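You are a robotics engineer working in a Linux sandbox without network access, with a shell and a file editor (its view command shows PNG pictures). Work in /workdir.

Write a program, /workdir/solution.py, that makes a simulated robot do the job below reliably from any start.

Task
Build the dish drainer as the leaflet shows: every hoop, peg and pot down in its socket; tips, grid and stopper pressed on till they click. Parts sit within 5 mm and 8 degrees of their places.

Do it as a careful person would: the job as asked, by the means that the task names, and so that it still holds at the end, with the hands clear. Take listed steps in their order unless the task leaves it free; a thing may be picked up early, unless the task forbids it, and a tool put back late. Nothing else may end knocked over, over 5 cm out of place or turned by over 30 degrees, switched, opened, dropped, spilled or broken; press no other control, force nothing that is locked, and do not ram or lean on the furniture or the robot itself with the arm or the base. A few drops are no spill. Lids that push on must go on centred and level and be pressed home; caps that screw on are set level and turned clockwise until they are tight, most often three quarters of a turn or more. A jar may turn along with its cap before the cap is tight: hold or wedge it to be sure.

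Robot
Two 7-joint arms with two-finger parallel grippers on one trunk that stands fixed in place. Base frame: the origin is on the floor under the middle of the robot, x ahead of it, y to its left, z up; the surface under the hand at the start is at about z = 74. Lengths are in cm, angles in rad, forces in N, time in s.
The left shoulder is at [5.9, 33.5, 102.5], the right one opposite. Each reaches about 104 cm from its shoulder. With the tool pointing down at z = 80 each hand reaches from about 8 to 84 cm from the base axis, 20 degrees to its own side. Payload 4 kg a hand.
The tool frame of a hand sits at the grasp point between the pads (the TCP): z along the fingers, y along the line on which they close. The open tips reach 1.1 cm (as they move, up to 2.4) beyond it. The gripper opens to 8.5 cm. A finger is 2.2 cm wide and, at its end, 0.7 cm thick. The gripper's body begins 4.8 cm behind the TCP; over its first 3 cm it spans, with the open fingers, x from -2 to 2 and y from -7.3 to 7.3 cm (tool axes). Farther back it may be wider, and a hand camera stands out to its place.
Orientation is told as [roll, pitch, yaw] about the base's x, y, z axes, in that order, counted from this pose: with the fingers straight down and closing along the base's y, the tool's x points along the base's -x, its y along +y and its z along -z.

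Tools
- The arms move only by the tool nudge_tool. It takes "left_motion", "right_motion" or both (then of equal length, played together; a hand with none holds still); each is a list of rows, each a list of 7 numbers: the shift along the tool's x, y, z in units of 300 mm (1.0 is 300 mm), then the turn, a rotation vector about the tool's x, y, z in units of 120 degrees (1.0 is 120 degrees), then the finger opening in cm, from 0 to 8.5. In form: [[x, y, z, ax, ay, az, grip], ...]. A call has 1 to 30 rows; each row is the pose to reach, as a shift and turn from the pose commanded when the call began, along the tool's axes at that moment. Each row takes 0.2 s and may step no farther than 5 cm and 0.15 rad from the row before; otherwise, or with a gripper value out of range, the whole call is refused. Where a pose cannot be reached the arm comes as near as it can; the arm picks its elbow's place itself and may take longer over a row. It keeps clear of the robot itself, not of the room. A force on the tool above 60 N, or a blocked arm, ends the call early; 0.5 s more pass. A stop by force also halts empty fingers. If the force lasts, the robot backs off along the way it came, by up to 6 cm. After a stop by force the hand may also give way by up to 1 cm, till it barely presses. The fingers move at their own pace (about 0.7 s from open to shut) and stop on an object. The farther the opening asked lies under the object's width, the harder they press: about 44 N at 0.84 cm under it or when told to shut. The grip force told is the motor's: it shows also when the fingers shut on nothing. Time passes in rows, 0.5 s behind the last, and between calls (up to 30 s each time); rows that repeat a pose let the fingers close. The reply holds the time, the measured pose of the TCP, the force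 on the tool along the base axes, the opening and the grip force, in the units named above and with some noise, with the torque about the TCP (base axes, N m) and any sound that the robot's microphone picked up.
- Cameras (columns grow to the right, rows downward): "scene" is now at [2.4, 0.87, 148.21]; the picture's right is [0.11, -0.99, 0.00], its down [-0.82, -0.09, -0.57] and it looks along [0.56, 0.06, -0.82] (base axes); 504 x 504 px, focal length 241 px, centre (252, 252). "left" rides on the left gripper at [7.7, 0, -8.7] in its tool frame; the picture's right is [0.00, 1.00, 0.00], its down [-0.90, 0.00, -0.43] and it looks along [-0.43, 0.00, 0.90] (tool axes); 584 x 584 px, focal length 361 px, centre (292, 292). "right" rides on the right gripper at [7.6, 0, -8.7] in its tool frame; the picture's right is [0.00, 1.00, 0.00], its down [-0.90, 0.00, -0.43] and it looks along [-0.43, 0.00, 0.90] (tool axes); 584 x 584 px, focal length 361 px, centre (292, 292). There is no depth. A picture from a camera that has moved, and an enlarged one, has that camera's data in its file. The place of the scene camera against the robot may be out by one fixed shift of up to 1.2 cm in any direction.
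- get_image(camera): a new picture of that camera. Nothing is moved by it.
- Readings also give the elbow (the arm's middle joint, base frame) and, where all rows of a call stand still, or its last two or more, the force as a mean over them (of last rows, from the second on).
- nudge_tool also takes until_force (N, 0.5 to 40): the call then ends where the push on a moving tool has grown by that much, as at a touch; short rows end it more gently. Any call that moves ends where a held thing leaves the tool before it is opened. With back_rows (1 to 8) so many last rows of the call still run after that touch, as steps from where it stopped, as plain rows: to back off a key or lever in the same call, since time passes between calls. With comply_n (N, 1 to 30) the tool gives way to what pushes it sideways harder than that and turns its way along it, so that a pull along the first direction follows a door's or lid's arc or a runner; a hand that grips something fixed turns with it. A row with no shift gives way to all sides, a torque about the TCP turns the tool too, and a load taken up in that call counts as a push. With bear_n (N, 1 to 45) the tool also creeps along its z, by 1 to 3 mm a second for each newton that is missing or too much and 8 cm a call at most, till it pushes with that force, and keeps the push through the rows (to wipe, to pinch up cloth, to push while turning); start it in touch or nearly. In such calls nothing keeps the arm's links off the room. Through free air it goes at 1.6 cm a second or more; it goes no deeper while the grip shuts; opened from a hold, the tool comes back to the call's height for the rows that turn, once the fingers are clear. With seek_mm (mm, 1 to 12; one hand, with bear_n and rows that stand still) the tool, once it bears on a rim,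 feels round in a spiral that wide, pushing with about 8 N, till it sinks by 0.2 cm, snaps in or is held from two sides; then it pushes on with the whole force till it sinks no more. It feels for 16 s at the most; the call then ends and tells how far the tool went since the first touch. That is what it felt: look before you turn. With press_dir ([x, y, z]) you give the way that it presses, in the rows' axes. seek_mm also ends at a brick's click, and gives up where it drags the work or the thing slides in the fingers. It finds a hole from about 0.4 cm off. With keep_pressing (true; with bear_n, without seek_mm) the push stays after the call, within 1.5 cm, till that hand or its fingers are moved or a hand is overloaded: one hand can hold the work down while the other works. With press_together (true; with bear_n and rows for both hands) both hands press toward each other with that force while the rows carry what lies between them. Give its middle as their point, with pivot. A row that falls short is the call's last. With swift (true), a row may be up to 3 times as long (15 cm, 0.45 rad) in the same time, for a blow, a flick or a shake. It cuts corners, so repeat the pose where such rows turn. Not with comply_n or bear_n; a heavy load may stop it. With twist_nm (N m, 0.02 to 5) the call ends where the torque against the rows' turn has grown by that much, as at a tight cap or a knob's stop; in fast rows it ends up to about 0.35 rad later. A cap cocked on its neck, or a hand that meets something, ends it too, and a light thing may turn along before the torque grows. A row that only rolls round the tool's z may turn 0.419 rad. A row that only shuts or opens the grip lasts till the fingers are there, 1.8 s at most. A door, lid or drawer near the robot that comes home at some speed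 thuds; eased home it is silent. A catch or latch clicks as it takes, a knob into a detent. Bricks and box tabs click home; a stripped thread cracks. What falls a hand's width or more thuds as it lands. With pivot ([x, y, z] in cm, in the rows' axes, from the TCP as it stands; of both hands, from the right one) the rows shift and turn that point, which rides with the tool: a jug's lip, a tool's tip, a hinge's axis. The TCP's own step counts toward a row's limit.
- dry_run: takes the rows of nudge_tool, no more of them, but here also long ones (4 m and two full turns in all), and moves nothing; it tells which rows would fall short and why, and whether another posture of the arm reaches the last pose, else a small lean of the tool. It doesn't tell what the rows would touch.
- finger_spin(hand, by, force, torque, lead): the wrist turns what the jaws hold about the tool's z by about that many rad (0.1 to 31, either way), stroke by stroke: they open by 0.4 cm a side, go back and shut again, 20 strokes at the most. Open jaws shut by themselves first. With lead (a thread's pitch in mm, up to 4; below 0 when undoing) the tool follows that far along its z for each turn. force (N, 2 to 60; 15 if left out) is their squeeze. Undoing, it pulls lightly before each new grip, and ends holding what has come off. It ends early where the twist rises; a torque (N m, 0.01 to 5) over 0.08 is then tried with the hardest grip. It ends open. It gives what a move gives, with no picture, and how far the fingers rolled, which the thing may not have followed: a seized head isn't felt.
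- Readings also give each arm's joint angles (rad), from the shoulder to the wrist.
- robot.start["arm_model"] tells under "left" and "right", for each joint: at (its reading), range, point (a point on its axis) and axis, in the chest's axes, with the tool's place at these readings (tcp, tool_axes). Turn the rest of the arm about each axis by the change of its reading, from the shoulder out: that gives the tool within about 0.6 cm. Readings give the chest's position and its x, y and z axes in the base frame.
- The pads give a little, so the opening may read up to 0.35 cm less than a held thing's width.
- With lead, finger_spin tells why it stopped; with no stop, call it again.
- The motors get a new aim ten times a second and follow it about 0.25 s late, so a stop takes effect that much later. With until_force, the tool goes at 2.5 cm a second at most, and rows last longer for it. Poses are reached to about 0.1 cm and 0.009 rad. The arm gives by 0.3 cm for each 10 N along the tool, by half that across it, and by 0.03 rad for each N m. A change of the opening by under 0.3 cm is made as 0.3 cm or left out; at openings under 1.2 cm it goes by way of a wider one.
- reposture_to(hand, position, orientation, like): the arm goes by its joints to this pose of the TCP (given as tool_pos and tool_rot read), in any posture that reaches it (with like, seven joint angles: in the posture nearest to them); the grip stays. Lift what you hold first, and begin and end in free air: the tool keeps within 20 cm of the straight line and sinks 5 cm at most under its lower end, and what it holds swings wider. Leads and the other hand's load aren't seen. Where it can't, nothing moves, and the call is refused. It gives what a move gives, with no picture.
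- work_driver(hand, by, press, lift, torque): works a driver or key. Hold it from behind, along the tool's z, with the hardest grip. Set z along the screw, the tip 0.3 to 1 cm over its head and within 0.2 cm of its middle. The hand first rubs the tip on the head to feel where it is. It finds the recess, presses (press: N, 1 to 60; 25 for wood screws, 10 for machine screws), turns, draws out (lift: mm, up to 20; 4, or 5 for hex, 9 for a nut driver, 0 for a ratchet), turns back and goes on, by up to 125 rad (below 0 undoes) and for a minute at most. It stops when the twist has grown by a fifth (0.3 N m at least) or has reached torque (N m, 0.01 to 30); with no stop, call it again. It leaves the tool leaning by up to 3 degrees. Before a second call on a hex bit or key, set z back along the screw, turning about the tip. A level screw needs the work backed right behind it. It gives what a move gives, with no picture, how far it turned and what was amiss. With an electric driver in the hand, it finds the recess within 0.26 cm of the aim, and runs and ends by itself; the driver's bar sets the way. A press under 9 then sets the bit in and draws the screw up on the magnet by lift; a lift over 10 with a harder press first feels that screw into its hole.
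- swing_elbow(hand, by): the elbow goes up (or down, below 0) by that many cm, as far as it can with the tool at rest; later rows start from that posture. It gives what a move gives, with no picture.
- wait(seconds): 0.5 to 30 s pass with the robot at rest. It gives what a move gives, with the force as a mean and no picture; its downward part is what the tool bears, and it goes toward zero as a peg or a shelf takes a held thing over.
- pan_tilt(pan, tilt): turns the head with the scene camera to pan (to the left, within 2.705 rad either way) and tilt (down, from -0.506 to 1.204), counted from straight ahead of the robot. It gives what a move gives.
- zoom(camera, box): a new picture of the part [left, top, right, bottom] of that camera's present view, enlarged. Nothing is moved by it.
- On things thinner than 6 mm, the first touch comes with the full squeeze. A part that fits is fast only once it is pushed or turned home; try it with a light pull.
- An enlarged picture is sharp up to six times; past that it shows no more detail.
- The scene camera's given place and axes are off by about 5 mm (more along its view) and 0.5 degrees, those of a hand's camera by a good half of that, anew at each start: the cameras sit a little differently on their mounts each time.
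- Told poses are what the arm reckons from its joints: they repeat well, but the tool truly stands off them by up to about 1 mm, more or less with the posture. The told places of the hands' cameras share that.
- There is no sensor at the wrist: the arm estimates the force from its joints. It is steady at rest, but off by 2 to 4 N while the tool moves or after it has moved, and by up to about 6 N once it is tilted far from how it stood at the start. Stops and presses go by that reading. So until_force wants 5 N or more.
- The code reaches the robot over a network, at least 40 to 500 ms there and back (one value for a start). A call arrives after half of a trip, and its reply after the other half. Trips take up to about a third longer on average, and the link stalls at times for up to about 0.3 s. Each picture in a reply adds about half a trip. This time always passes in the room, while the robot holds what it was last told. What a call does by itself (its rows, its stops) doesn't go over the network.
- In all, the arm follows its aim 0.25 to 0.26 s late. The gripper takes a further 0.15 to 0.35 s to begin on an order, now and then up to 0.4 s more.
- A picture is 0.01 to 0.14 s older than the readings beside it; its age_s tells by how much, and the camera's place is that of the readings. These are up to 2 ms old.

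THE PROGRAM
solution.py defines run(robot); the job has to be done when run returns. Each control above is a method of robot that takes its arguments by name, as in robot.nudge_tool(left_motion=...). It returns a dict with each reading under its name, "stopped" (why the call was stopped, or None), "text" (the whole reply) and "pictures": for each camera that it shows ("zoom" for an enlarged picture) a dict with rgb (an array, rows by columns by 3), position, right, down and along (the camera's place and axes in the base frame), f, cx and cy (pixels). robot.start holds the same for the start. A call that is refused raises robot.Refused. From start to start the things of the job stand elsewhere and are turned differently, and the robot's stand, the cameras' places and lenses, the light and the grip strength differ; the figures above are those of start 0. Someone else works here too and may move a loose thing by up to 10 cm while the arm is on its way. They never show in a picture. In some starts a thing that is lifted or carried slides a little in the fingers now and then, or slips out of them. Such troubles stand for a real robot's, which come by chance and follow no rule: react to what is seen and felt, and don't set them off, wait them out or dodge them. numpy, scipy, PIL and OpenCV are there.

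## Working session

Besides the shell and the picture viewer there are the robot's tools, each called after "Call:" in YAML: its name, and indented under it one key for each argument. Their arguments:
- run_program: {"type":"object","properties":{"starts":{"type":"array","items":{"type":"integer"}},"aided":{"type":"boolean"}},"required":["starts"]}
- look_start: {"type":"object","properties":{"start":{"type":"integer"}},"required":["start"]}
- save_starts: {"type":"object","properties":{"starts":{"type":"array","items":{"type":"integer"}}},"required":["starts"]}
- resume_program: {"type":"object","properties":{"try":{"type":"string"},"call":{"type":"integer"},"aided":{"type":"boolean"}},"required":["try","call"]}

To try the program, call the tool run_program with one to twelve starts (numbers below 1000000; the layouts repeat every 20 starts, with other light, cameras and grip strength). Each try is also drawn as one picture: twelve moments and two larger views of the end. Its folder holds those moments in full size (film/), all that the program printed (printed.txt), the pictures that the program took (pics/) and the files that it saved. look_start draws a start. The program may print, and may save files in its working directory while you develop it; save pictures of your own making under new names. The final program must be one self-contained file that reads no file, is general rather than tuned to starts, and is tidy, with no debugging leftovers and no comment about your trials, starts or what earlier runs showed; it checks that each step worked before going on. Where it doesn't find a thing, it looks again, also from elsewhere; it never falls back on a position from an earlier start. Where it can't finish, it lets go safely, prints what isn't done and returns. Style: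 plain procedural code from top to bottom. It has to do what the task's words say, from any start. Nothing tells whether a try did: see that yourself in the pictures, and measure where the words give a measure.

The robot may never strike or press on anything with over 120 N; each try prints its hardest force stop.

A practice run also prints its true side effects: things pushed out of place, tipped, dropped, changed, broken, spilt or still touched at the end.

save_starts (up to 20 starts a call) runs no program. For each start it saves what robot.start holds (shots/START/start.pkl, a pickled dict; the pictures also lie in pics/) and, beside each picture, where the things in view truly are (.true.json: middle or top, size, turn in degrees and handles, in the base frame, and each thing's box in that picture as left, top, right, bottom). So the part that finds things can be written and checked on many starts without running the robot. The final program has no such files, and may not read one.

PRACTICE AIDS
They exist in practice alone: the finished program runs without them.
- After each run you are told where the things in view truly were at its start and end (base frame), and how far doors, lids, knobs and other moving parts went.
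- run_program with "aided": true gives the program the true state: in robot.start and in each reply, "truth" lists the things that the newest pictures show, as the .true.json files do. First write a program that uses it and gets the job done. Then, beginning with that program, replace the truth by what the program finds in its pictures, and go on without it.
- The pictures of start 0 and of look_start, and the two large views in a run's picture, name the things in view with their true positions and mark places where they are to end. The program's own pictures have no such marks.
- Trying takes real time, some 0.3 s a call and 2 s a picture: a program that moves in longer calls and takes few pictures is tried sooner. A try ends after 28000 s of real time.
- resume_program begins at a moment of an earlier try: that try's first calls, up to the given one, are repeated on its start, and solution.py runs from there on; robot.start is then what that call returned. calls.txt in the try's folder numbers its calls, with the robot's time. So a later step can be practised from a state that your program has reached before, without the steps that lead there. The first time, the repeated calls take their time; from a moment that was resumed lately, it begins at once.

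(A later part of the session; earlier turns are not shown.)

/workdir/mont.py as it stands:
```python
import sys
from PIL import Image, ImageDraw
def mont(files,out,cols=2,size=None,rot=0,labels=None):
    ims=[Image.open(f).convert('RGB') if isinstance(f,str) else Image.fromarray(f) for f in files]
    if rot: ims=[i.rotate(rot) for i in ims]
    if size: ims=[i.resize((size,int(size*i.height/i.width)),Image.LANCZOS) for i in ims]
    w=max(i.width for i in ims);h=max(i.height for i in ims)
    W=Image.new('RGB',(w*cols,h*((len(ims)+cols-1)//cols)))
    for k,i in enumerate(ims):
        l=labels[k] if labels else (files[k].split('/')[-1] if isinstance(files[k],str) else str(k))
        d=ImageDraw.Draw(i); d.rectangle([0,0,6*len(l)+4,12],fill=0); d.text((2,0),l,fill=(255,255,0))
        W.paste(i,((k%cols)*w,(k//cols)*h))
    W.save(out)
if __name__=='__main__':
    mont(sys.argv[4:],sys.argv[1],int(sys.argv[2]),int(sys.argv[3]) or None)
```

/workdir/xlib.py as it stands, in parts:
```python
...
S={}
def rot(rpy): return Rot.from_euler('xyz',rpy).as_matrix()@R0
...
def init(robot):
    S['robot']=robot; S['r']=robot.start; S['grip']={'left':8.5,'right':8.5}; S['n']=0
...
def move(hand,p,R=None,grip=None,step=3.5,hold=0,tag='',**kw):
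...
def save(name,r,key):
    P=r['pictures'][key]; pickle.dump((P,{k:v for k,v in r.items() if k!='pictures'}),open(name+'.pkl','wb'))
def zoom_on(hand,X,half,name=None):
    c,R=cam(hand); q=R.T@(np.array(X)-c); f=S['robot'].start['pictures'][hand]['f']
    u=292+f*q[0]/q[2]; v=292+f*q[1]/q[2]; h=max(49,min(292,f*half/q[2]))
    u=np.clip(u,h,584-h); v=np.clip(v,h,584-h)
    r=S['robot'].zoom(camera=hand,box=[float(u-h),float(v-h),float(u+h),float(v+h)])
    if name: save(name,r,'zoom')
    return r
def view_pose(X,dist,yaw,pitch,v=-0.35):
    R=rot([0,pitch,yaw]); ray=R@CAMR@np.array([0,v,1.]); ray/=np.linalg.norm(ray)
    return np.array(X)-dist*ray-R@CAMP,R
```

View /workdir/v/a.png

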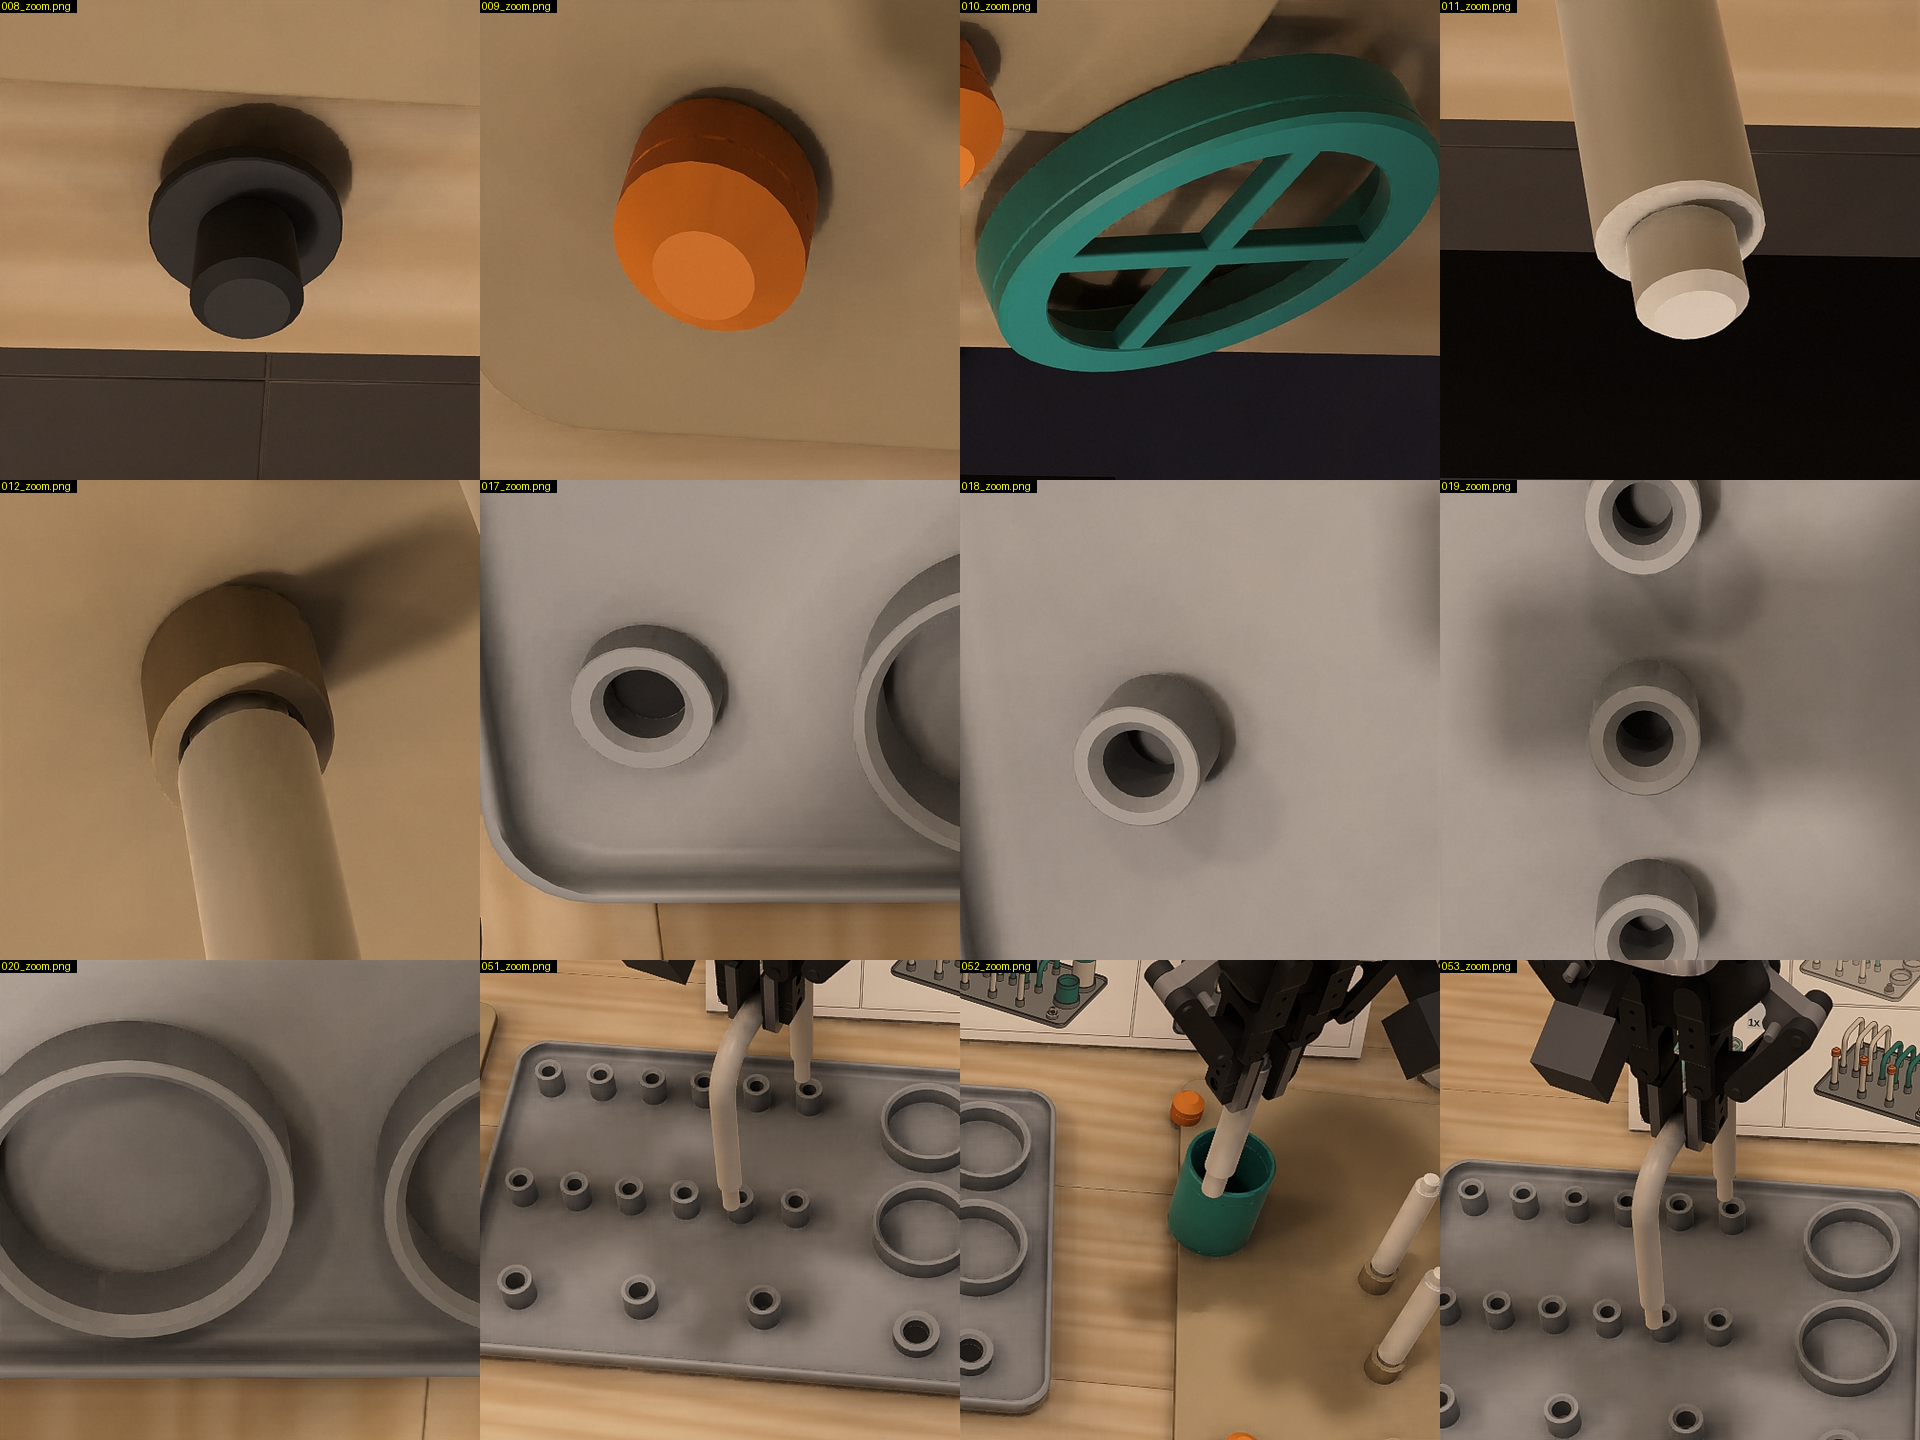

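View /workdir/v/b.png

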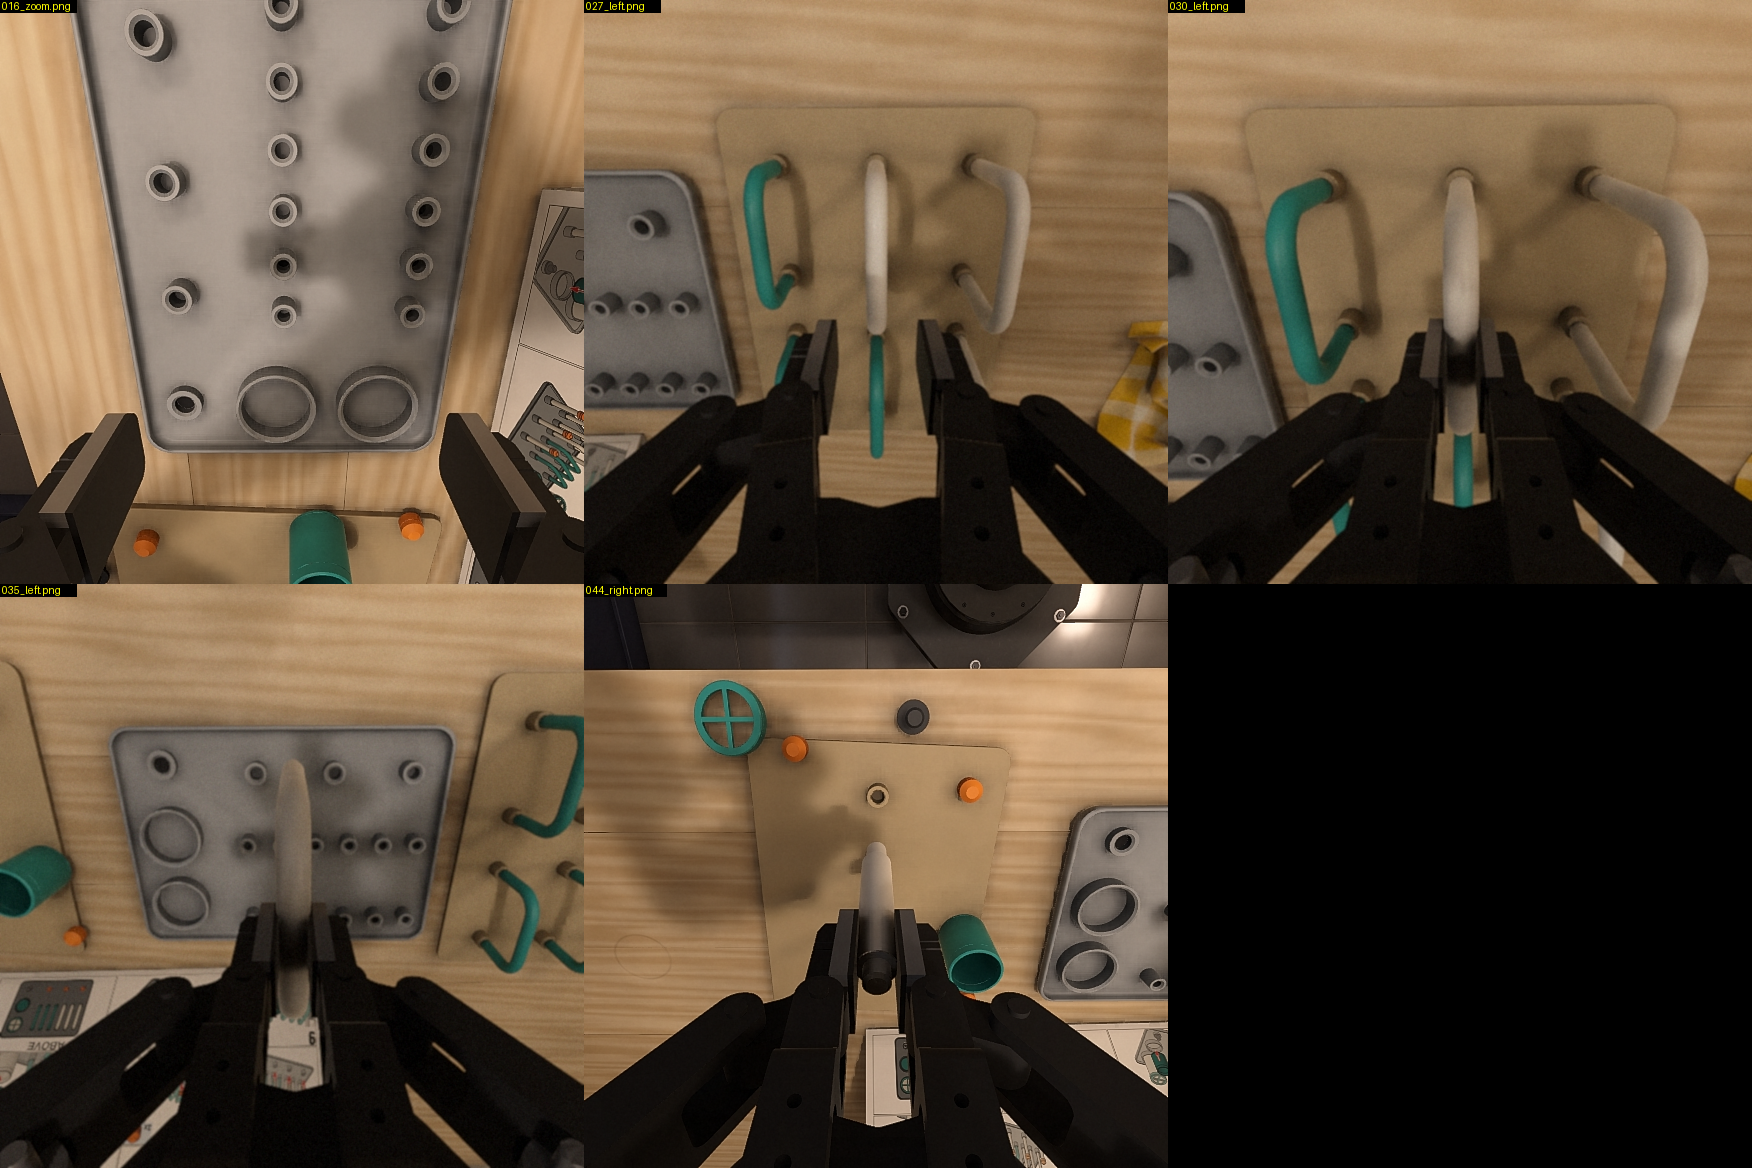

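```bash
cd /workdir; cat > t1.py <<'E'
import pickle,numpy as np,cv2
from scipy import ndimage as ni
def bp(P,u,v,z):
    d=P['along']+P['right']*(u-P['cx'])/P['f']+P['down']*(v-P['cy'])/P['f']; return P['position']+d*(z-P['position'][2])/d[2]
def top(P,z,c,half,res):
    n=int(2*half/res); g=(np.arange(n)-n/2+.5)*res
    X=np.stack(np.broadcast_arrays(c[0]-g[:,None],c[1]-g[None,:],z),-1)-P['position']
    w=X@P['along']; u=P['cx']+P['f']*(X@P['right'])/w-.5; v=P['cy']+P['f']*(X@P['down'])/w-.5
    return cv2.remap(P['rgb'],u.astype('f'),v.astype('f'),cv2.INTER_CUBIC)
if __name__=='__main__':
    P,r=pickle.load(open('runs/004_start0/base_a.pkl','rb'))
    for n,pts,z in (('peg',[(149,33),(165,181),(178,297)],76.6),('h1',[(281,5),(282,80),(282,149),(282,211),(283,266),(283,315)],76.6),('h2',[(453,5),(442,80),(433,149),(426,211),(419,266),(412,315)],76.6),('dr',[(185,404)],75.9),('ring',[(277,407),(378,407)],76.4)):
        print(n,[list((bp(P,u,v,z)[:2]-[50.9,11]).round(2)) for u,v in pts])
E
python3 t1.py | sed 's/np.float64//g'
```

```text
peg [[(-7.63), (12.6)], [(-7.63), (5.25)], [(-7.61), (-2.12)]]
h1 [[(-0.62), (13.87)], [(-0.57), (10.54)], [(-0.56), (7.08)], [(-0.55), (3.58)], [(-0.48), (0.1)], [(-0.47), (-3.35)]]
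h2 [[(8.31), (13.97)], [(8.28), (10.64)], [(8.32), (7.18)], [(8.42), (3.67)], [(8.47), (0.19)], [(8.46), (-3.26)]]
dr [[(-8.16), (-11.18)]]
ring [[(-0.92), (-11.06)], [(6.9), (-10.98)]]
```

```bash
cd /workdir
cat > exp.py <<'E'
def shot(hand,name):
    save(name,S['robot'].get_image(camera=hand),hand)
def run(robot):
    init(robot)
    T=robot.start['truth']
    g=lambda n:[np.array(t['centre']) for t in T if t['name']==n]
    b=g('drainer base')[0]
    move('left',[40,45,108],rot([0,0,0.5]))
    move('right',[40,-40,108],rot([0,0,-0.5]))
    r=robot.get_image(camera='scene'); save('scene',r,'scene'); P=r['pictures']['scene']
    def sz(X,half,name):
        q=np.array([P['right'],P['down'],P['along']])@(np.array(X)-P['position']); u=P['cx']+P['f']*q[0]/q[2]; v=P['cy']+P['f']*q[1]/q[2]; h=max(42,P['f']*half/q[2])
        save(name,robot.zoom(camera='scene',box=[u-h,v-h,u+h,v+h]),'zoom')
    sz(b,22,'scene_base'); sz(b+[0,-33,0],28,'scene_right'); sz(b+[0,33,0],22,'scene_left')
    for hand,s in (('right',-1),('left',1)):
        for k,(yaw,pitch,dist) in enumerate(((0,0.2,36),(1.57,0.2,38),(3.14,0.1,36),(3.14,0.55,34),(1.2,-0.1,32))):
            p,R=view_pose(b,dist,s*yaw,pitch,-0.3)
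            move(hand,p,R,hold=2)
            shot(hand,f'cal_{hand}{k}')
            if k<2:
                zoom_on(hand,b+[4,7,1],8,f'calz_{hand}{k}a'); zoom_on(hand,b+[0,-8,1],10,f'calz_{hand}{k}b')
        move(hand,[40,s*42,108],rot([0,0,s*0.5]))
    print(robot.dry_run(right_motion=[[0,0,0.5,0,0,0,8.5],[0,0,0.5,0,0.75,0,8.5],[-2,0,0.5,0,0,0,8.5]])['text'])
    print(robot.dry_run(right_motion=[[0,0,0.2,0,0,0,8.5]]))
E
cat xlib.py exp.py > solution.py
```

```text
(no output)
```

Call:
run_program:
  starts: [0]
  aided: true

```text
start 0: the program ran to its end; ended at 52 s after 38 calls; force stops 0; side effects: none; picture: runs/005_start0/film.png
truly, at the start (base frame, cm): drainer base middle [50.9, 11.0, 75.3], turned -90.0 degrees; tall hoop middle [42.8, 49.5, 80.6], turned -90.0 degrees; tall hoop middle [57.8, 49.6, 80.6], turned -90.0 degrees; tall hoop middle [42.9, 42.0, 80.6], turned -90.0 degrees; low hoop middle [57.9, 42.1, 78.9], turned -90.0 degrees; low hoop middle [42.9, 34.5, 78.9], turned -90.0 degrees; low hoop middle [57.9, 34.6, 78.9], turned -90.0 degrees; glass peg middle [37.8, -24.8, 80.2], turned -92.0 degrees; glass peg middle [44.0, -25.1, 80.2], turned -92.0 degrees; glass peg middle [50.1, -25.3, 80.2], turned -92.0 degrees; cutlery pot middle [71.5, -33.3, 76.7], turned -102.0 degrees; brush pot middle [53.6, -15.4, 78.1], turned 29.0 degrees; peg tip middle [62.3, -14.1, 75.7], turned -178.0 degrees; peg tip middle [37.3, -16.4, 75.7], turned -103.0 degrees; peg tip middle [33.6, -32.0, 75.7], turned -97.0 degrees; cutlery grid middle [31.3, -37.5, 75.0], turned 90.0 degrees
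truly, at the end (base frame, cm): drainer base middle [50.9, 11.0, 75.3], turned -90.0 degrees; tall hoop middle [42.8, 49.5, 80.6], turned -90.0 degrees; tall hoop middle [57.8, 49.6, 80.6], turned -90.0 degrees; tall hoop middle [42.9, 42.0, 80.6], turned -90.0 degrees; low hoop middle [57.9, 42.1, 78.9], turned -90.0 degrees; low hoop middle [42.9, 34.5, 78.9], turned -90.0 degrees; low hoop middle [57.9, 34.6, 78.9], turned -90.0 degrees; glass peg middle [37.8, -24.8, 80.2], turned -92.0 degrees; glass peg middle [44.0, -25.1, 80.2], turned -92.0 degrees; glass peg middle [50.1, -25.3, 80.2], turned -92.0 degrees; cutlery pot middle [71.5, -33.3, 76.7], turned -102.0 degrees; brush pot middle [53.6, -15.4, 78.1], turned 29.0 degrees; peg tip middle [62.3, -14.1, 75.7], turned -178.0 degrees; peg tip middle [37.3, -16.4, 75.7], turned -103.0 degrees; peg tip middle [33.6, -32.0, 75.7], turned -97.0 degrees; cutlery grid middle [31.3, -37.5, 75.0], turned 90.0 degrees
41.95, 108.01] [0.002, -0.005, 0.499] F [1.3, -1.5, 1.2] T [0.31, 0.17, 0.05] op 8.51 0.0 stop None []
right hand would fall short: row 2, 3 (row 2: joint 6 at its end (1 is at the shoulder); short by 0.1 cm and 0.506 rad; no clear posture reaches the last pose from here)
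{'stopped': None, 'text': 'every row is in reach', 'every row is in reach': '', 'truth': [{'name': 'drainer base', 'centre': [50.9, 11.0, 75.3], 'size': [33.0, 24.0, 2.6], 'yaw': -90.0, 'tilt': 0, 'foot_top_z': [74.0, 76.6]}, {'name': 'tall hoop', 'centre': [42.8, 49.5, 80.6], 'size': [1.2, 10.6, 11.6], 'yaw': -90.0, 'tilt': 0, 'foot_top_z': [74.8, 86.4]}, {'name': 'tall hoop', 'centre': [57.8, 49.6, 80.6], 'size': [1.2, 10.6, 11.6], 'yaw': -90.0, 'tilt': 0, 'foot_top_z': [74.8, 86.4]}, {'name': 'tall hoop', 'centre': [42.9, 42.0, 80.6], 'size': [1.2, 10.6, 11.6], 'yaw': -90.0, 'tilt': 0, 'foot_top_z': [74.8, 86.4]}, {'name': 'low hoop', 'centre': [57.9, 42.1, 78.9], 'size': [1.2, 10.6, 8.3], 'yaw': -90.0, 'tilt': 0, 'foot_top_z': [74.8, 83.1]}, {'name': 'low hoop', 'centre': [42.9, 34.5, 78.9], 'size': [1.2, 10.6, 8.3], 'yaw': -90.0, 'tilt': 0, 'foot_top_z': [74.8, 83.1]}, {'name': 'low hoop', 'centre': [57.9, 34.6, 78.9], 'size': [1.2, 10.6, 8.3], 'yaw': -90.0, 'tilt': 0, 'foot_top_z': [74.8, 83.1]}, {'name': 'glass peg', 'centre': [37.8, -24.8, 80.2], 'size': [1.5, 1.5, 10.8], 'yaw': -92.0, 'tilt': 0, 'foot_top_z': [74.8, 85.6]}, {'name': 'glass peg', 'centre': [44.0, -25.1, 80.2], 'size': [1.5, 1.5, 10.8], 'yaw': -92.0, 'tilt': 0, 'foot_top_z': [74.8, 85.6]}, {'name': 'glass peg', 'centre': [50.1, -25.3, 80.2], 'size': [1.5, 1.5, 10.8], 'yaw': -92.0, 'tilt': 0, 'foot_top_z': [74.8, 85.6]}, {'name': 'cutlery pot', 'centre': [71.5, -33.3, 76.7], 'size': [5.3, 5.3, 9.8], 'yaw': -102.0, 'tilt': 90, 'foot_top_z': [73.3, 80.0]}, {'name': 'brush pot', 'centre': [53.6, -15.4, 78.1], 'size': [5.3, 5.3, 6.6], 'yaw': 29.0, 'tilt': 0, 'foot_top_z': [74.8, 81.4]}, {'name': 'peg tip', 'centre': [62.3, -14.1, 75.7], 'size': [2.1, 2.1, 1.8], 'yaw': -178.0, 'tilt': 0, 'foot_top_z': [74.8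, 76.6]}, {'name': 'peg tip', 'centre': [37.3, -16.4, 75.7], 'size': [2.1, 2.1, 1.8], 'yaw': -103.0, 'tilt': 0, 'foot_top_z': [74.8, 76.6]}, {'name': 'peg tip', 'centre': [33.6, -32.0, 75.7], 'size': [2.1, 2.1, 1.8], 'yaw': -97.0, 'tilt': 0, 'foot_top_z': [74.8, 76.6]}, {'name': 'cutlery grid', 'centre': [31.3, -37.5, 75.0], 'size': [6.0, 6.0, 1.2], 'yaw': 90.0, 'tilt': 8, 'foot_top_z': [73.8, 76.2]}], 'pictures': {}}
```

```bash
cd /workdir; R=$(ls -d runs/* | tail -1); echo $R; python3 - <<E
import pickle,glob
from mont import mont
fs=sorted(glob.glob('$R/cal_*.pkl'))+['$R/scene_base.pkl','$R/scene_right.pkl']
mont([pickle.load(open(f,'rb'))[0]['rgb'] for f in fs],'v/a.png',4,400,labels=[f.split('/')[-1] for f in fs])
E
```

```text
runs/005_start0
```

View /workdir/v/a.png

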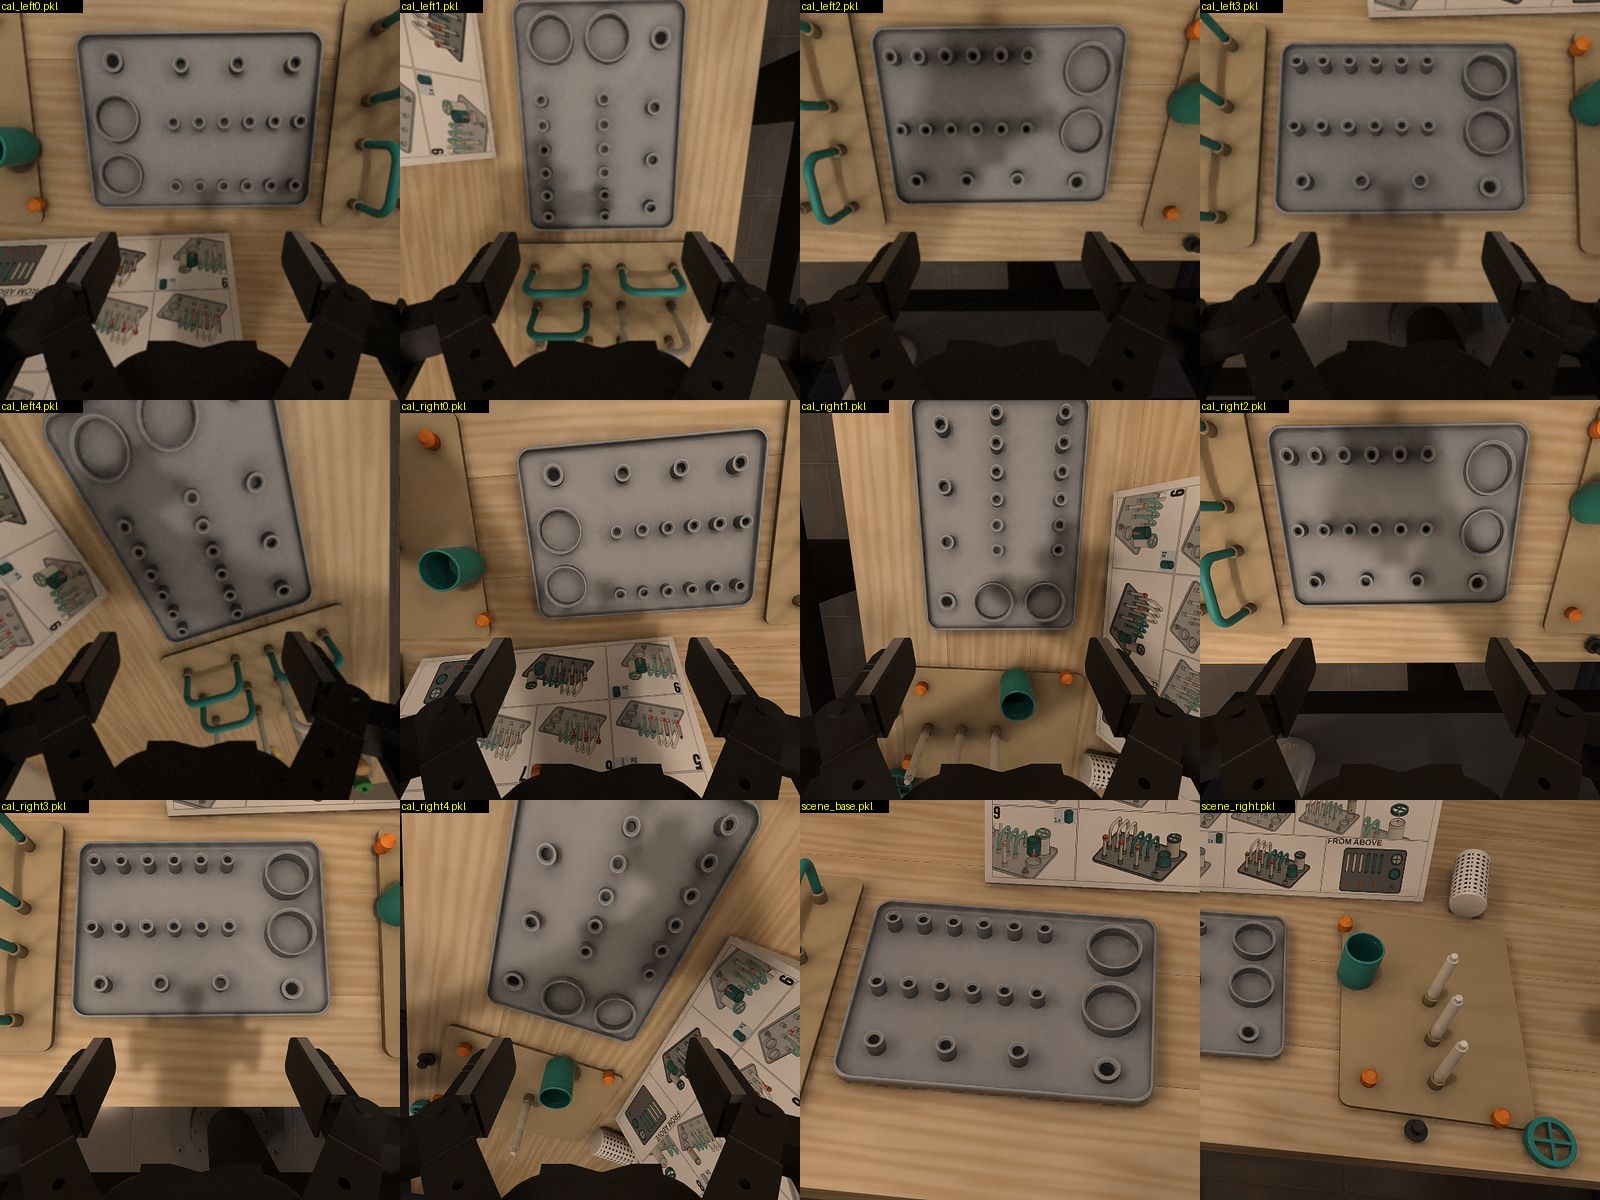

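```bash
cd /workdir; cat > t2.py <<'E'
import pickle,numpy as np,cv2,glob
from scipy.optimize import least_squares
from scipy.spatial.transform import Rotation as Rot
from mont import mont
def rv(v): return Rot.from_rotvec(v).as_matrix()
fs=sorted(glob.glob('runs/005_start0/cal*.pkl'))
V=[]
for f in fs:
    P,r=pickle.load(open(f,'rb')); P['R']=np.array([P['right'],P['down'],P['along']]).T; P['hand']=0 if 'left' in f else 1
    P['g']=np.log(P['rgb'].astype('f').mean(2)+15); V.append(P)
def proj(P,X,c):
    q=(X-P['position'])@P['R']; q=(q-c[:3])@rv(c[3:]); return np.stack([P['cx']+P['f']*q[...,0]/q[...,2],P['cy']+P['f']*q[...,1]/q[...,2]],-1)
soc=[[-13.95+3.48*k,y,76.6] for y in(-.5,8.5) for k in range(6)]+[[x,-7.65,76.6] for x in(-12.6,-5.2,2.2)]+[[11.2,-8.2,76.0],[11.1,-.9,76.4],[11.1,6.9,76.4]]
soc=np.array(soc); kind=[0]*12+[1]*3+[2,3,3]
RAD=[(0.85,0.62),(1.0,0.74),(1.25,0.95),(3.15,2.85)]
def W(s): return np.stack([50.9+s[...,1],11-s[...,0],s[...,2]],-1)
def patch(P,X,c,half,res):
    n=int(half/res); g=np.arange(-n,n+1)*res
    G=X+np.stack(np.broadcast_arrays(g[:,None],g[None,:],0),-1); uv=proj(P,G,c).astype('f')-.5
    if uv.min()<0 or uv.max()>583: return None
    return cv2.remap(P['g'],uv[...,0],uv[...,1],cv2.INTER_CUBIC),g
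cal=np.zeros((2,6))
for it in range(4):
    obs=[];acc=[[] for _ in range(4)]
    for vi,P in enumerate(V):
        for k,s in enumerate(soc):
            ro,ri=RAD[kind[k]]; res=0.025; sr=0.5 if it==0 else 0.25
            o=patch(P,W(s),cal[P['hand']],ro+0.25+sr,res)
            if o is None: continue
            im,g=o
            if im.min()<np.log(15+8) and np.mean(im<np.log(45))>0.25: continue
            im=cv2.GaussianBlur(im,(0,0),1.0); gx,gy=np.gradient(im)
            n=int((ro+0.2)/res); t=np.arange(-n,n+1)*res; x,y=np.meshgrid(t,t,indexing='ij'); r=np.hypot(x,y)+1e-9
            w=-np.exp(-(r-ro)**2/2/.04**2)/ro+np.exp(-(r-ri)**2/2/.04**2)/ri
            m=np.hypot(gx,gy); m=1/np.sqrt(m+0.01)
            sc=cv2.matchTemplate((gx*m).astype('f'),(w*x/r).astype('f'),cv2.TM_CCORR)+cv2.matchTemplate((gy*m).astype('f'),(w*y/r).astype('f'),cv2.TM_CCORR)
            i,j=np.unravel_index(sc.argmax(),sc.shape); d=(np.array([i,j])-(len(sc)-1)/2)*res
            X=W(s)+[*d,0]; obs.append((vi,k,proj(P,X,cal[P['hand']])))
            if P['f']>600:
                o=patch(P,X,cal[P['hand']],ro+0.4,0.01)
                if o is not None: acc[kind[k]].append(o[0])
    def fun(p):
        c=p[:12].reshape(2,6); s=p[12:].reshape(-1,3)
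        r=[(proj(V[vi],W(s[k]),c[V[vi]['hand']])-uv)*360/V[vi]['f']/0.5 for vi,k,uv in obs]
        return np.r_[np.ravel(r),c[:,:3].ravel()/.3,c[:,3:].ravel()/.005]
    so=least_squares(fun,np.r_[cal.ravel(),soc.ravel()],loss='soft_l1'); cal=so.x[:12].reshape(2,6); soc=so.x[12:].reshape(-1,3)
    print(len(obs),np.median(abs(so.fun))*0.5,cal.round(4))
print(soc.round(2))
ims=[]
for a in acc:
    m=np.mean(a,0); n=len(m)//2; t=np.arange(-n,n+1)*.01; r=np.hypot(*np.meshgrid(t,t)); pr=np.array([m[(r>=k*.01-.005)&(r<k*.01+.005)].mean() for k in range(n)])
    d=np.gradient(pr); pk=[(k*.01,round(float(d[k]),3)) for k in range(5,n-1) if abs(d[k])>=abs(d[k-1]) and abs(d[k])>abs(d[k+1]) and abs(d[k])>.008]; print(len(a),pk)
r=so.fun[:2*len(obs)].reshape(-1,2)*.5
for vi in range(len(V)):
    m=[o[0]==vi for o in obs]; print(fs[vi][-14:],sum(m),np.median(r[m],0).round(2),np.median(abs(r[m]-np.median(r[m],0))).round(2))
E
python3 t2.py
```

```text
215 0.3351646127416392 [[-8.690e-02  7.850e-02  4.300e-03  2.000e-04  2.900e-03 -4.800e-03]
 [-5.500e-03 -2.290e-01  8.569e-01 -4.300e-03  1.800e-03 -1.800e-03]]
221 0.3134896997745299 [[-0.0747  0.1133 -0.0159  0.001   0.0029 -0.0061]
 [ 0.0147 -0.2337  0.8184 -0.0048  0.0015 -0.0029]]
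221 0.30615255568514 [[-0.0565  0.1296 -0.0148  0.0014  0.0025 -0.0062]
 [ 0.0163 -0.2108  0.8282 -0.0041  0.0015 -0.0029]]
221 0.286317297193426 [[-0.0705  0.1304 -0.0311  0.0013  0.003  -0.0066]
 [ 0.0131 -0.2282  0.8044 -0.0048  0.0017 -0.0034]]
[[-1.347e+01 -7.100e-01  7.656e+01]
 [-1.008e+01 -6.300e-01  7.653e+01]
 [-6.660e+00 -5.700e-01  7.649e+01]
 [-3.230e+00 -5.100e-01  7.649e+01]
 [ 2.000e-01 -4.400e-01  7.650e+01]
 [ 3.630e+00 -3.900e-01  7.651e+01]
 [-1.363e+01  8.100e+00  7.655e+01]
 [-1.023e+01  8.180e+00  7.650e+01]
 [-6.800e+00  8.240e+00  7.652e+01]
 [-3.380e+00  8.300e+00  7.652e+01]
 [ 5.000e-02  8.340e+00  7.654e+01]
 [ 3.480e+00  8.400e+00  7.652e+01]
 [-1.207e+01 -7.790e+00  7.660e+01]
 [-4.780e+00 -7.690e+00  7.648e+01]
 [ 2.570e+00 -7.560e+00  7.648e+01]
 [ 1.159e+01 -8.080e+00  7.559e+01]
 [ 1.148e+01 -9.700e-01  7.635e+01]
 [ 1.135e+01  6.880e+00  7.625e+01]]
41 [(0.44, 0.076), (0.65, 0.065), (0.86, -0.067)]
2 [(0.05, 0.016), (0.09, -0.008), (0.15, -0.023), (0.19, 0.015), (0.22, 0.01), (0.37, 0.01), (0.39, 0.009), (0.54, 0.09), (0.78, 0.072), (1.0, -0.068)]
1 [(0.45, -0.01), (0.5, 0.028), (0.55, -0.019), (0.67, -0.013), (0.7000000000000001, -0.024), (0.76, 0.217), (0.8300000000000001, -0.017), (0.9400000000000001, 0.036), (1.0, 0.031), (1.34, -0.085), (1.4000000000000001, 0.019), (1.57, 0.032)]
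4 [(2.0300000000000002, -0.01), (2.07, -0.009), (2.16, -0.011), (2.24, -0.011), (2.57, 0.027), (2.84, 0.027), (3.1, -0.032)]
/cal_left0.pkl 18 [ 0.81 -0.02] 0.04
/cal_left1.pkl 18 [0.02 0.21] 0.1
/cal_left2.pkl 18 [-0.82 -0.63] 0.12
/cal_left3.pkl 18 [-1.18  0.32] 0.12
/cal_left4.pkl 15 [ 0.14 -0.03] 0.11
cal_right0.pkl 18 [-0.01 -0.04] 0.04
cal_right1.pkl 16 [-0.26  0.54] 0.1
cal_right2.pkl 18 [ 1.05 -0.67] 0.19
cal_right3.pkl 18 [ 0.54 -0.38] 0.33
cal_right4.pkl 16 [-0.8   0.39] 0.19
alz_left0a.pkl 7 [0.76 0.21] 0.07
alz_left0b.pkl 5 [0.81 0.  ] 0.03
alz_left1a.pkl 8 [0.13 0.01] 0.12
alz_left1b.pkl 6 [0.02 0.3 ] 0.03
lz_right0a.pkl 6 [ 0.   -0.02] 0.01
lz_right0b.pkl 5 [0.01 0.01] 0.04
lz_right1a.pkl 6 [-0.26  0.38] 0.08
lz_right1b.pkl 5 [-0.11  0.7 ] 0.08
```

```bash
cd /workdir; cat >> t2.py <<'E'
pickle.dump((obs,soc,[{k:v for k,v in P.items() if k not in('g',)} for P in V]),open('obs.pkl','wb'))
E
python3 t2.py >/dev/null; cat > t3.py <<'E'
import pickle,numpy as np
np.set_printoptions(suppress=True,linewidth=150)
from scipy.optimize import least_squares
from scipy.spatial.transform import Rotation as Rot
def rv(v): return Rot.from_rotvec(v).as_matrix()
obs,soc,V=pickle.load(open('obs.pkl','rb'))
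grp=list(range(10))+[0,0,1,1,5,5,6,6]
def S(g):
    return np.array([[g[0]+g[1]*k,y,2.6] for y in(g[2],g[3]) for k in range(6)]+[[g[4]+g[5]*k,g[6],g[7]] for k in range(3)]+[g[8:11],[g[11],g[12],g[13]],[g[11],g[14],g[13]]])
g0=np.array([-13.55,3.42,-.55,8.25,-12.2,7.32,-7.65,2.6,11.5,-8.2,1.7,11.45,-1.1,2.3,6.75])
VI=np.array([o[0] for o in obs]);K=np.array([o[1] for o in obs]);UV=np.array([o[2] for o in obs])
def run(sf,sk,sp,sr,sz):
    def fun(p):
        c=p[:16].reshape(2,8); b=p[16:20]; g=p[20:35]; e=p[35:].reshape(-1,6)
        X=S(g)@rv([0,0,-np.pi/2+b[2]]).T+[50.9+b[0],11+b[1],74+b[3]]
        r=[]
        for vi,P in enumerate(V):
            m=VI==vi; cc=c[P['hand']]; ee=e[grp[vi]]
            q=(X[K[m]]-P['position']-ee[:3])@rv(ee[3:])@P['R']; q=(q-cc[:3])@rv(cc[3:6]); n=q[:,:2]/q[:,2:]; n=n*(1+cc[6]+cc[7]*(n**2).sum(1,keepdims=True))
            r.append(((n*P['f']+[P['cx'],P['cy']]-UV[m])/0.15/np.sqrt(P['f']/360)).ravel())
        return np.r_[np.concatenate(r),c[:,:3].ravel()/.3,c[:,3:6].ravel()/.005,c[:,6]/sf,c[:,7]/sk,b[:2]/.04,b[3]/sz,e[:,:3].ravel()/sp,e[:,3:].ravel()/sr]
    so=least_squares(fun,np.r_[np.zeros(20),g0,np.zeros(60)],loss='soft_l1',x_scale='jac'); p=so.x
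    print('cost',so.cost,np.median(abs(so.fun[:2*len(obs)]))*.15); print(p[:16].reshape(2,8).round(4)); print(p[16:20].round(3)); print(p[20:35].round(2)); return p
run(1e-5,1e-5,.05,.001,.001)
p=run(.03,.03,.05,.001,.001); print(p[35:].reshape(-1,6).round(4))
p=run(.03,1e-5,.05,.001,1)
E
python3 t3.py
```

```text
cost 157.07747510183765 0.0850382562102849
[[-0.0804  0.3055 -0.2846  0.0043  0.001  -0.0005  0.     -0.    ]
 [ 0.0214 -0.0325  0.448  -0.0017 -0.0001  0.0009  0.     -0.    ]]
[ 0.    -0.     0.011 -0.   ]
[-13.6    3.45  -0.46   8.41 -12.33   7.4   -7.66   2.58  11.56  -8.34   1.64  11.57  -1.17   2.35   6.74]
cost 154.49475613128263 0.08369433740828418
[[-0.0837  0.2603 -0.3239  0.0042  0.0008  0.0002  0.0053  0.0013]
 [ 0.026  -0.0966  0.4193 -0.0022 -0.0001  0.0017  0.0053  0.0002]]
[ 0.     0.     0.011 -0.   ]
[-13.54   3.44  -0.45   8.38 -12.27   7.37  -7.62   2.58  11.51  -8.3    1.64  11.52  -1.16   2.35   6.72]
[[ 0.0237  0.0939  0.026  -0.0003  0.0002 -0.0003]
 [-0.0027  0.0159 -0.0002  0.      0.0003 -0.    ]
 [ 0.029   0.0481 -0.0103 -0.0001 -0.0006  0.0007]
 [ 0.0363  0.0875 -0.0157 -0.0002  0.0007  0.0003]
 [-0.026   0.0224  0.0214 -0.0001  0.     -0.0007]
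 [-0.0154 -0.0193 -0.0271 -0.0005 -0.0002 -0.0003]
 [-0.0234 -0.0081 -0.0156 -0.0022 -0.0003  0.0008]
 [ 0.0101 -0.1065  0.0039  0.0001 -0.0007 -0.0001]
 [ 0.006  -0.0673  0.0491  0.0001 -0.0006 -0.    ]
 [-0.0374 -0.1236  0.0057  0.0001 -0.0004 -0.0001]]
cost 154.07564239686275 0.08127375958749895
[[-0.0952  0.2308 -0.2106  0.0037  0.0009  0.      0.0039  0.    ]
 [ 0.0305 -0.1085  0.5089 -0.0022 -0.0001  0.0015  0.0045  0.    ]]
[-0.     0.     0.011 -0.137]
[-13.58   3.44  -0.44   8.41 -12.31   7.38  -7.62   2.59  11.53  -8.3    1.65  11.54  -1.15   2.36   6.74]
```

```bash
cd /workdir; cat >> t3.py <<'E'
import cv2
from scipy.ndimage import map_coordinates as mc, gaussian_filter1d as gf
p=run(1e-5,1e-5,.05,.001,.001)
c=p[:16].reshape(2,8); b=p[16:20]; e=p[35:].reshape(-1,6)
def pr(vi,L):
    P=V[vi]; cc=c[P['hand']]; ee=e[grp[vi]]
    X=L@rv([0,0,-np.pi/2+b[2]]).T+[50.9+b[0],11+b[1],74+b[3]]
    q=(X-P['position']-ee[:3])@rv(ee[3:])@P['R']; q=(q-cc[:3])@rv(cc[3:6]); return q[...,:2]/q[...,2:]*P['f']+[P['cx'],P['cy']]
def eye(vi):
    return (V[vi]['position']-[50.9,11,74])@rv([0,0,-np.pi/2+b[2]])
for ax,sg in((0,1),(0,-1),(1,1),(1,-1)):
    rows=[]
    for vi,P in enumerate(V):
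        im=P['rgb'].astype(float)+5; ch=np.log(im[...,0]/im[...,2]); h=(16.5,12)[ax]
        t=np.linspace(-1,1,81); L=np.zeros((31,81,3)); L[...,ax]=sg*(h+t); L[...,1-ax]=np.linspace(-9,9,31)[:,None]; L[...,2]=1.3
        uv=pr(vi,L); ok=(uv>1).all((1,2))&(uv<583).all((1,2))
        if ok.sum()<8 or eye(vi)[ax]*sg>h-1: continue
        pf=np.median(mc(ch,[uv[ok,:,1]-.5,uv[ok,:,0]-.5],order=1),0); d=np.gradient(gf(pf,2)); o=h+t[d.argmax()]
        E=eye(vi); rows.append((o,(o-sg*E[ax])/(E[2]-1.3)))
    rows=np.array(rows); k=np.polyfit(rows[:,1],rows[:,0],1); print(ax,sg,'edge',k[1].round(3),'z',(1.3+k[0]).round(2),np.std(rows[:,0]-np.polyval(k,rows[:,1])).round(3),len(rows))
E
python3 t3.py | tail -4
```

```text
0 1 edge 16.29 z 1.47 0.035 11
0 -1 edge 16.283 z 1.46 0.021 8
1 1 edge 11.816 z 1.52 0.023 10
1 -1 edge 11.733 z 1.61 0.018 8
```

```bash
cd /workdir; cat > t4.py <<'E'
exec(open('t3.py').read().replace("run(1e-5,1e-5,.05,.001,.001)\np=run(.03,.03,.05,.001,.001); print(p[35:].reshape(-1,6).round(4))\np=run(.03,1e-5,.05,.001,1)","").split('for ax,sg')[0])
def prw(vi,X):
    P=V[vi]; cc=c[P['hand']]; ee=e[grp[vi]]
    q=(X-P['position']-ee[:3])@rv(ee[3:])@P['R']; q=(q-cc[:3])@rv(cc[3:6]); return q[...,:2]/q[...,2:]*P['f']+[P['cx'],P['cy']]
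for T in ([62.3,-14.15,75.65],[37.3,-16.4,75.65]):
    ob=[]
    for vi,P in enumerate(V):
        uv=prw(vi,np.array(T))
        if uv.min()<15 or uv.max()>569: continue
        im=P['rgb'].astype(float)+5; m=((im[...,0]/im[...,1]>1.65)&(im[...,0]>40)).astype('u1'); n,lab,st,ce=cv2.connectedComponentsWithStats(m)
        l=lab[int(uv[1]),int(uv[0])]
        if l: ob.append((vi,ce[l]+.5))
    so=least_squares(lambda X:np.ravel([prw(vi,X)-u for vi,u in ob]),T,loss='soft_l1'); print(T,so.x.round(2),len(ob),abs(so.fun).mean())
E
python3 t4.py | tail -2; python3 -c "
import pickle
from mont import mont
import cv2
a=cv2.imread('runs/004_start0/pics/016_zoom.png')[...,::-1]
b=pickle.load(open('runs/005_start0/scene_base.pkl','rb'))[0]['rgb']
mont([a[390:584,0:194].copy(),b[300:494,400:584].copy(),pickle.load(open('runs/005_start0/calz_right0b.pkl','rb'))[0]['rgb']],'v/a.png',3,600)"
```

```text
[62.3, -14.15, 75.65] [ 62.33 -13.78  75.44] 6 0.22195095283272734
[37.3, -16.4, 75.65] [ 37.62 -16.02  75.55] 5 0.2165361472877109
```

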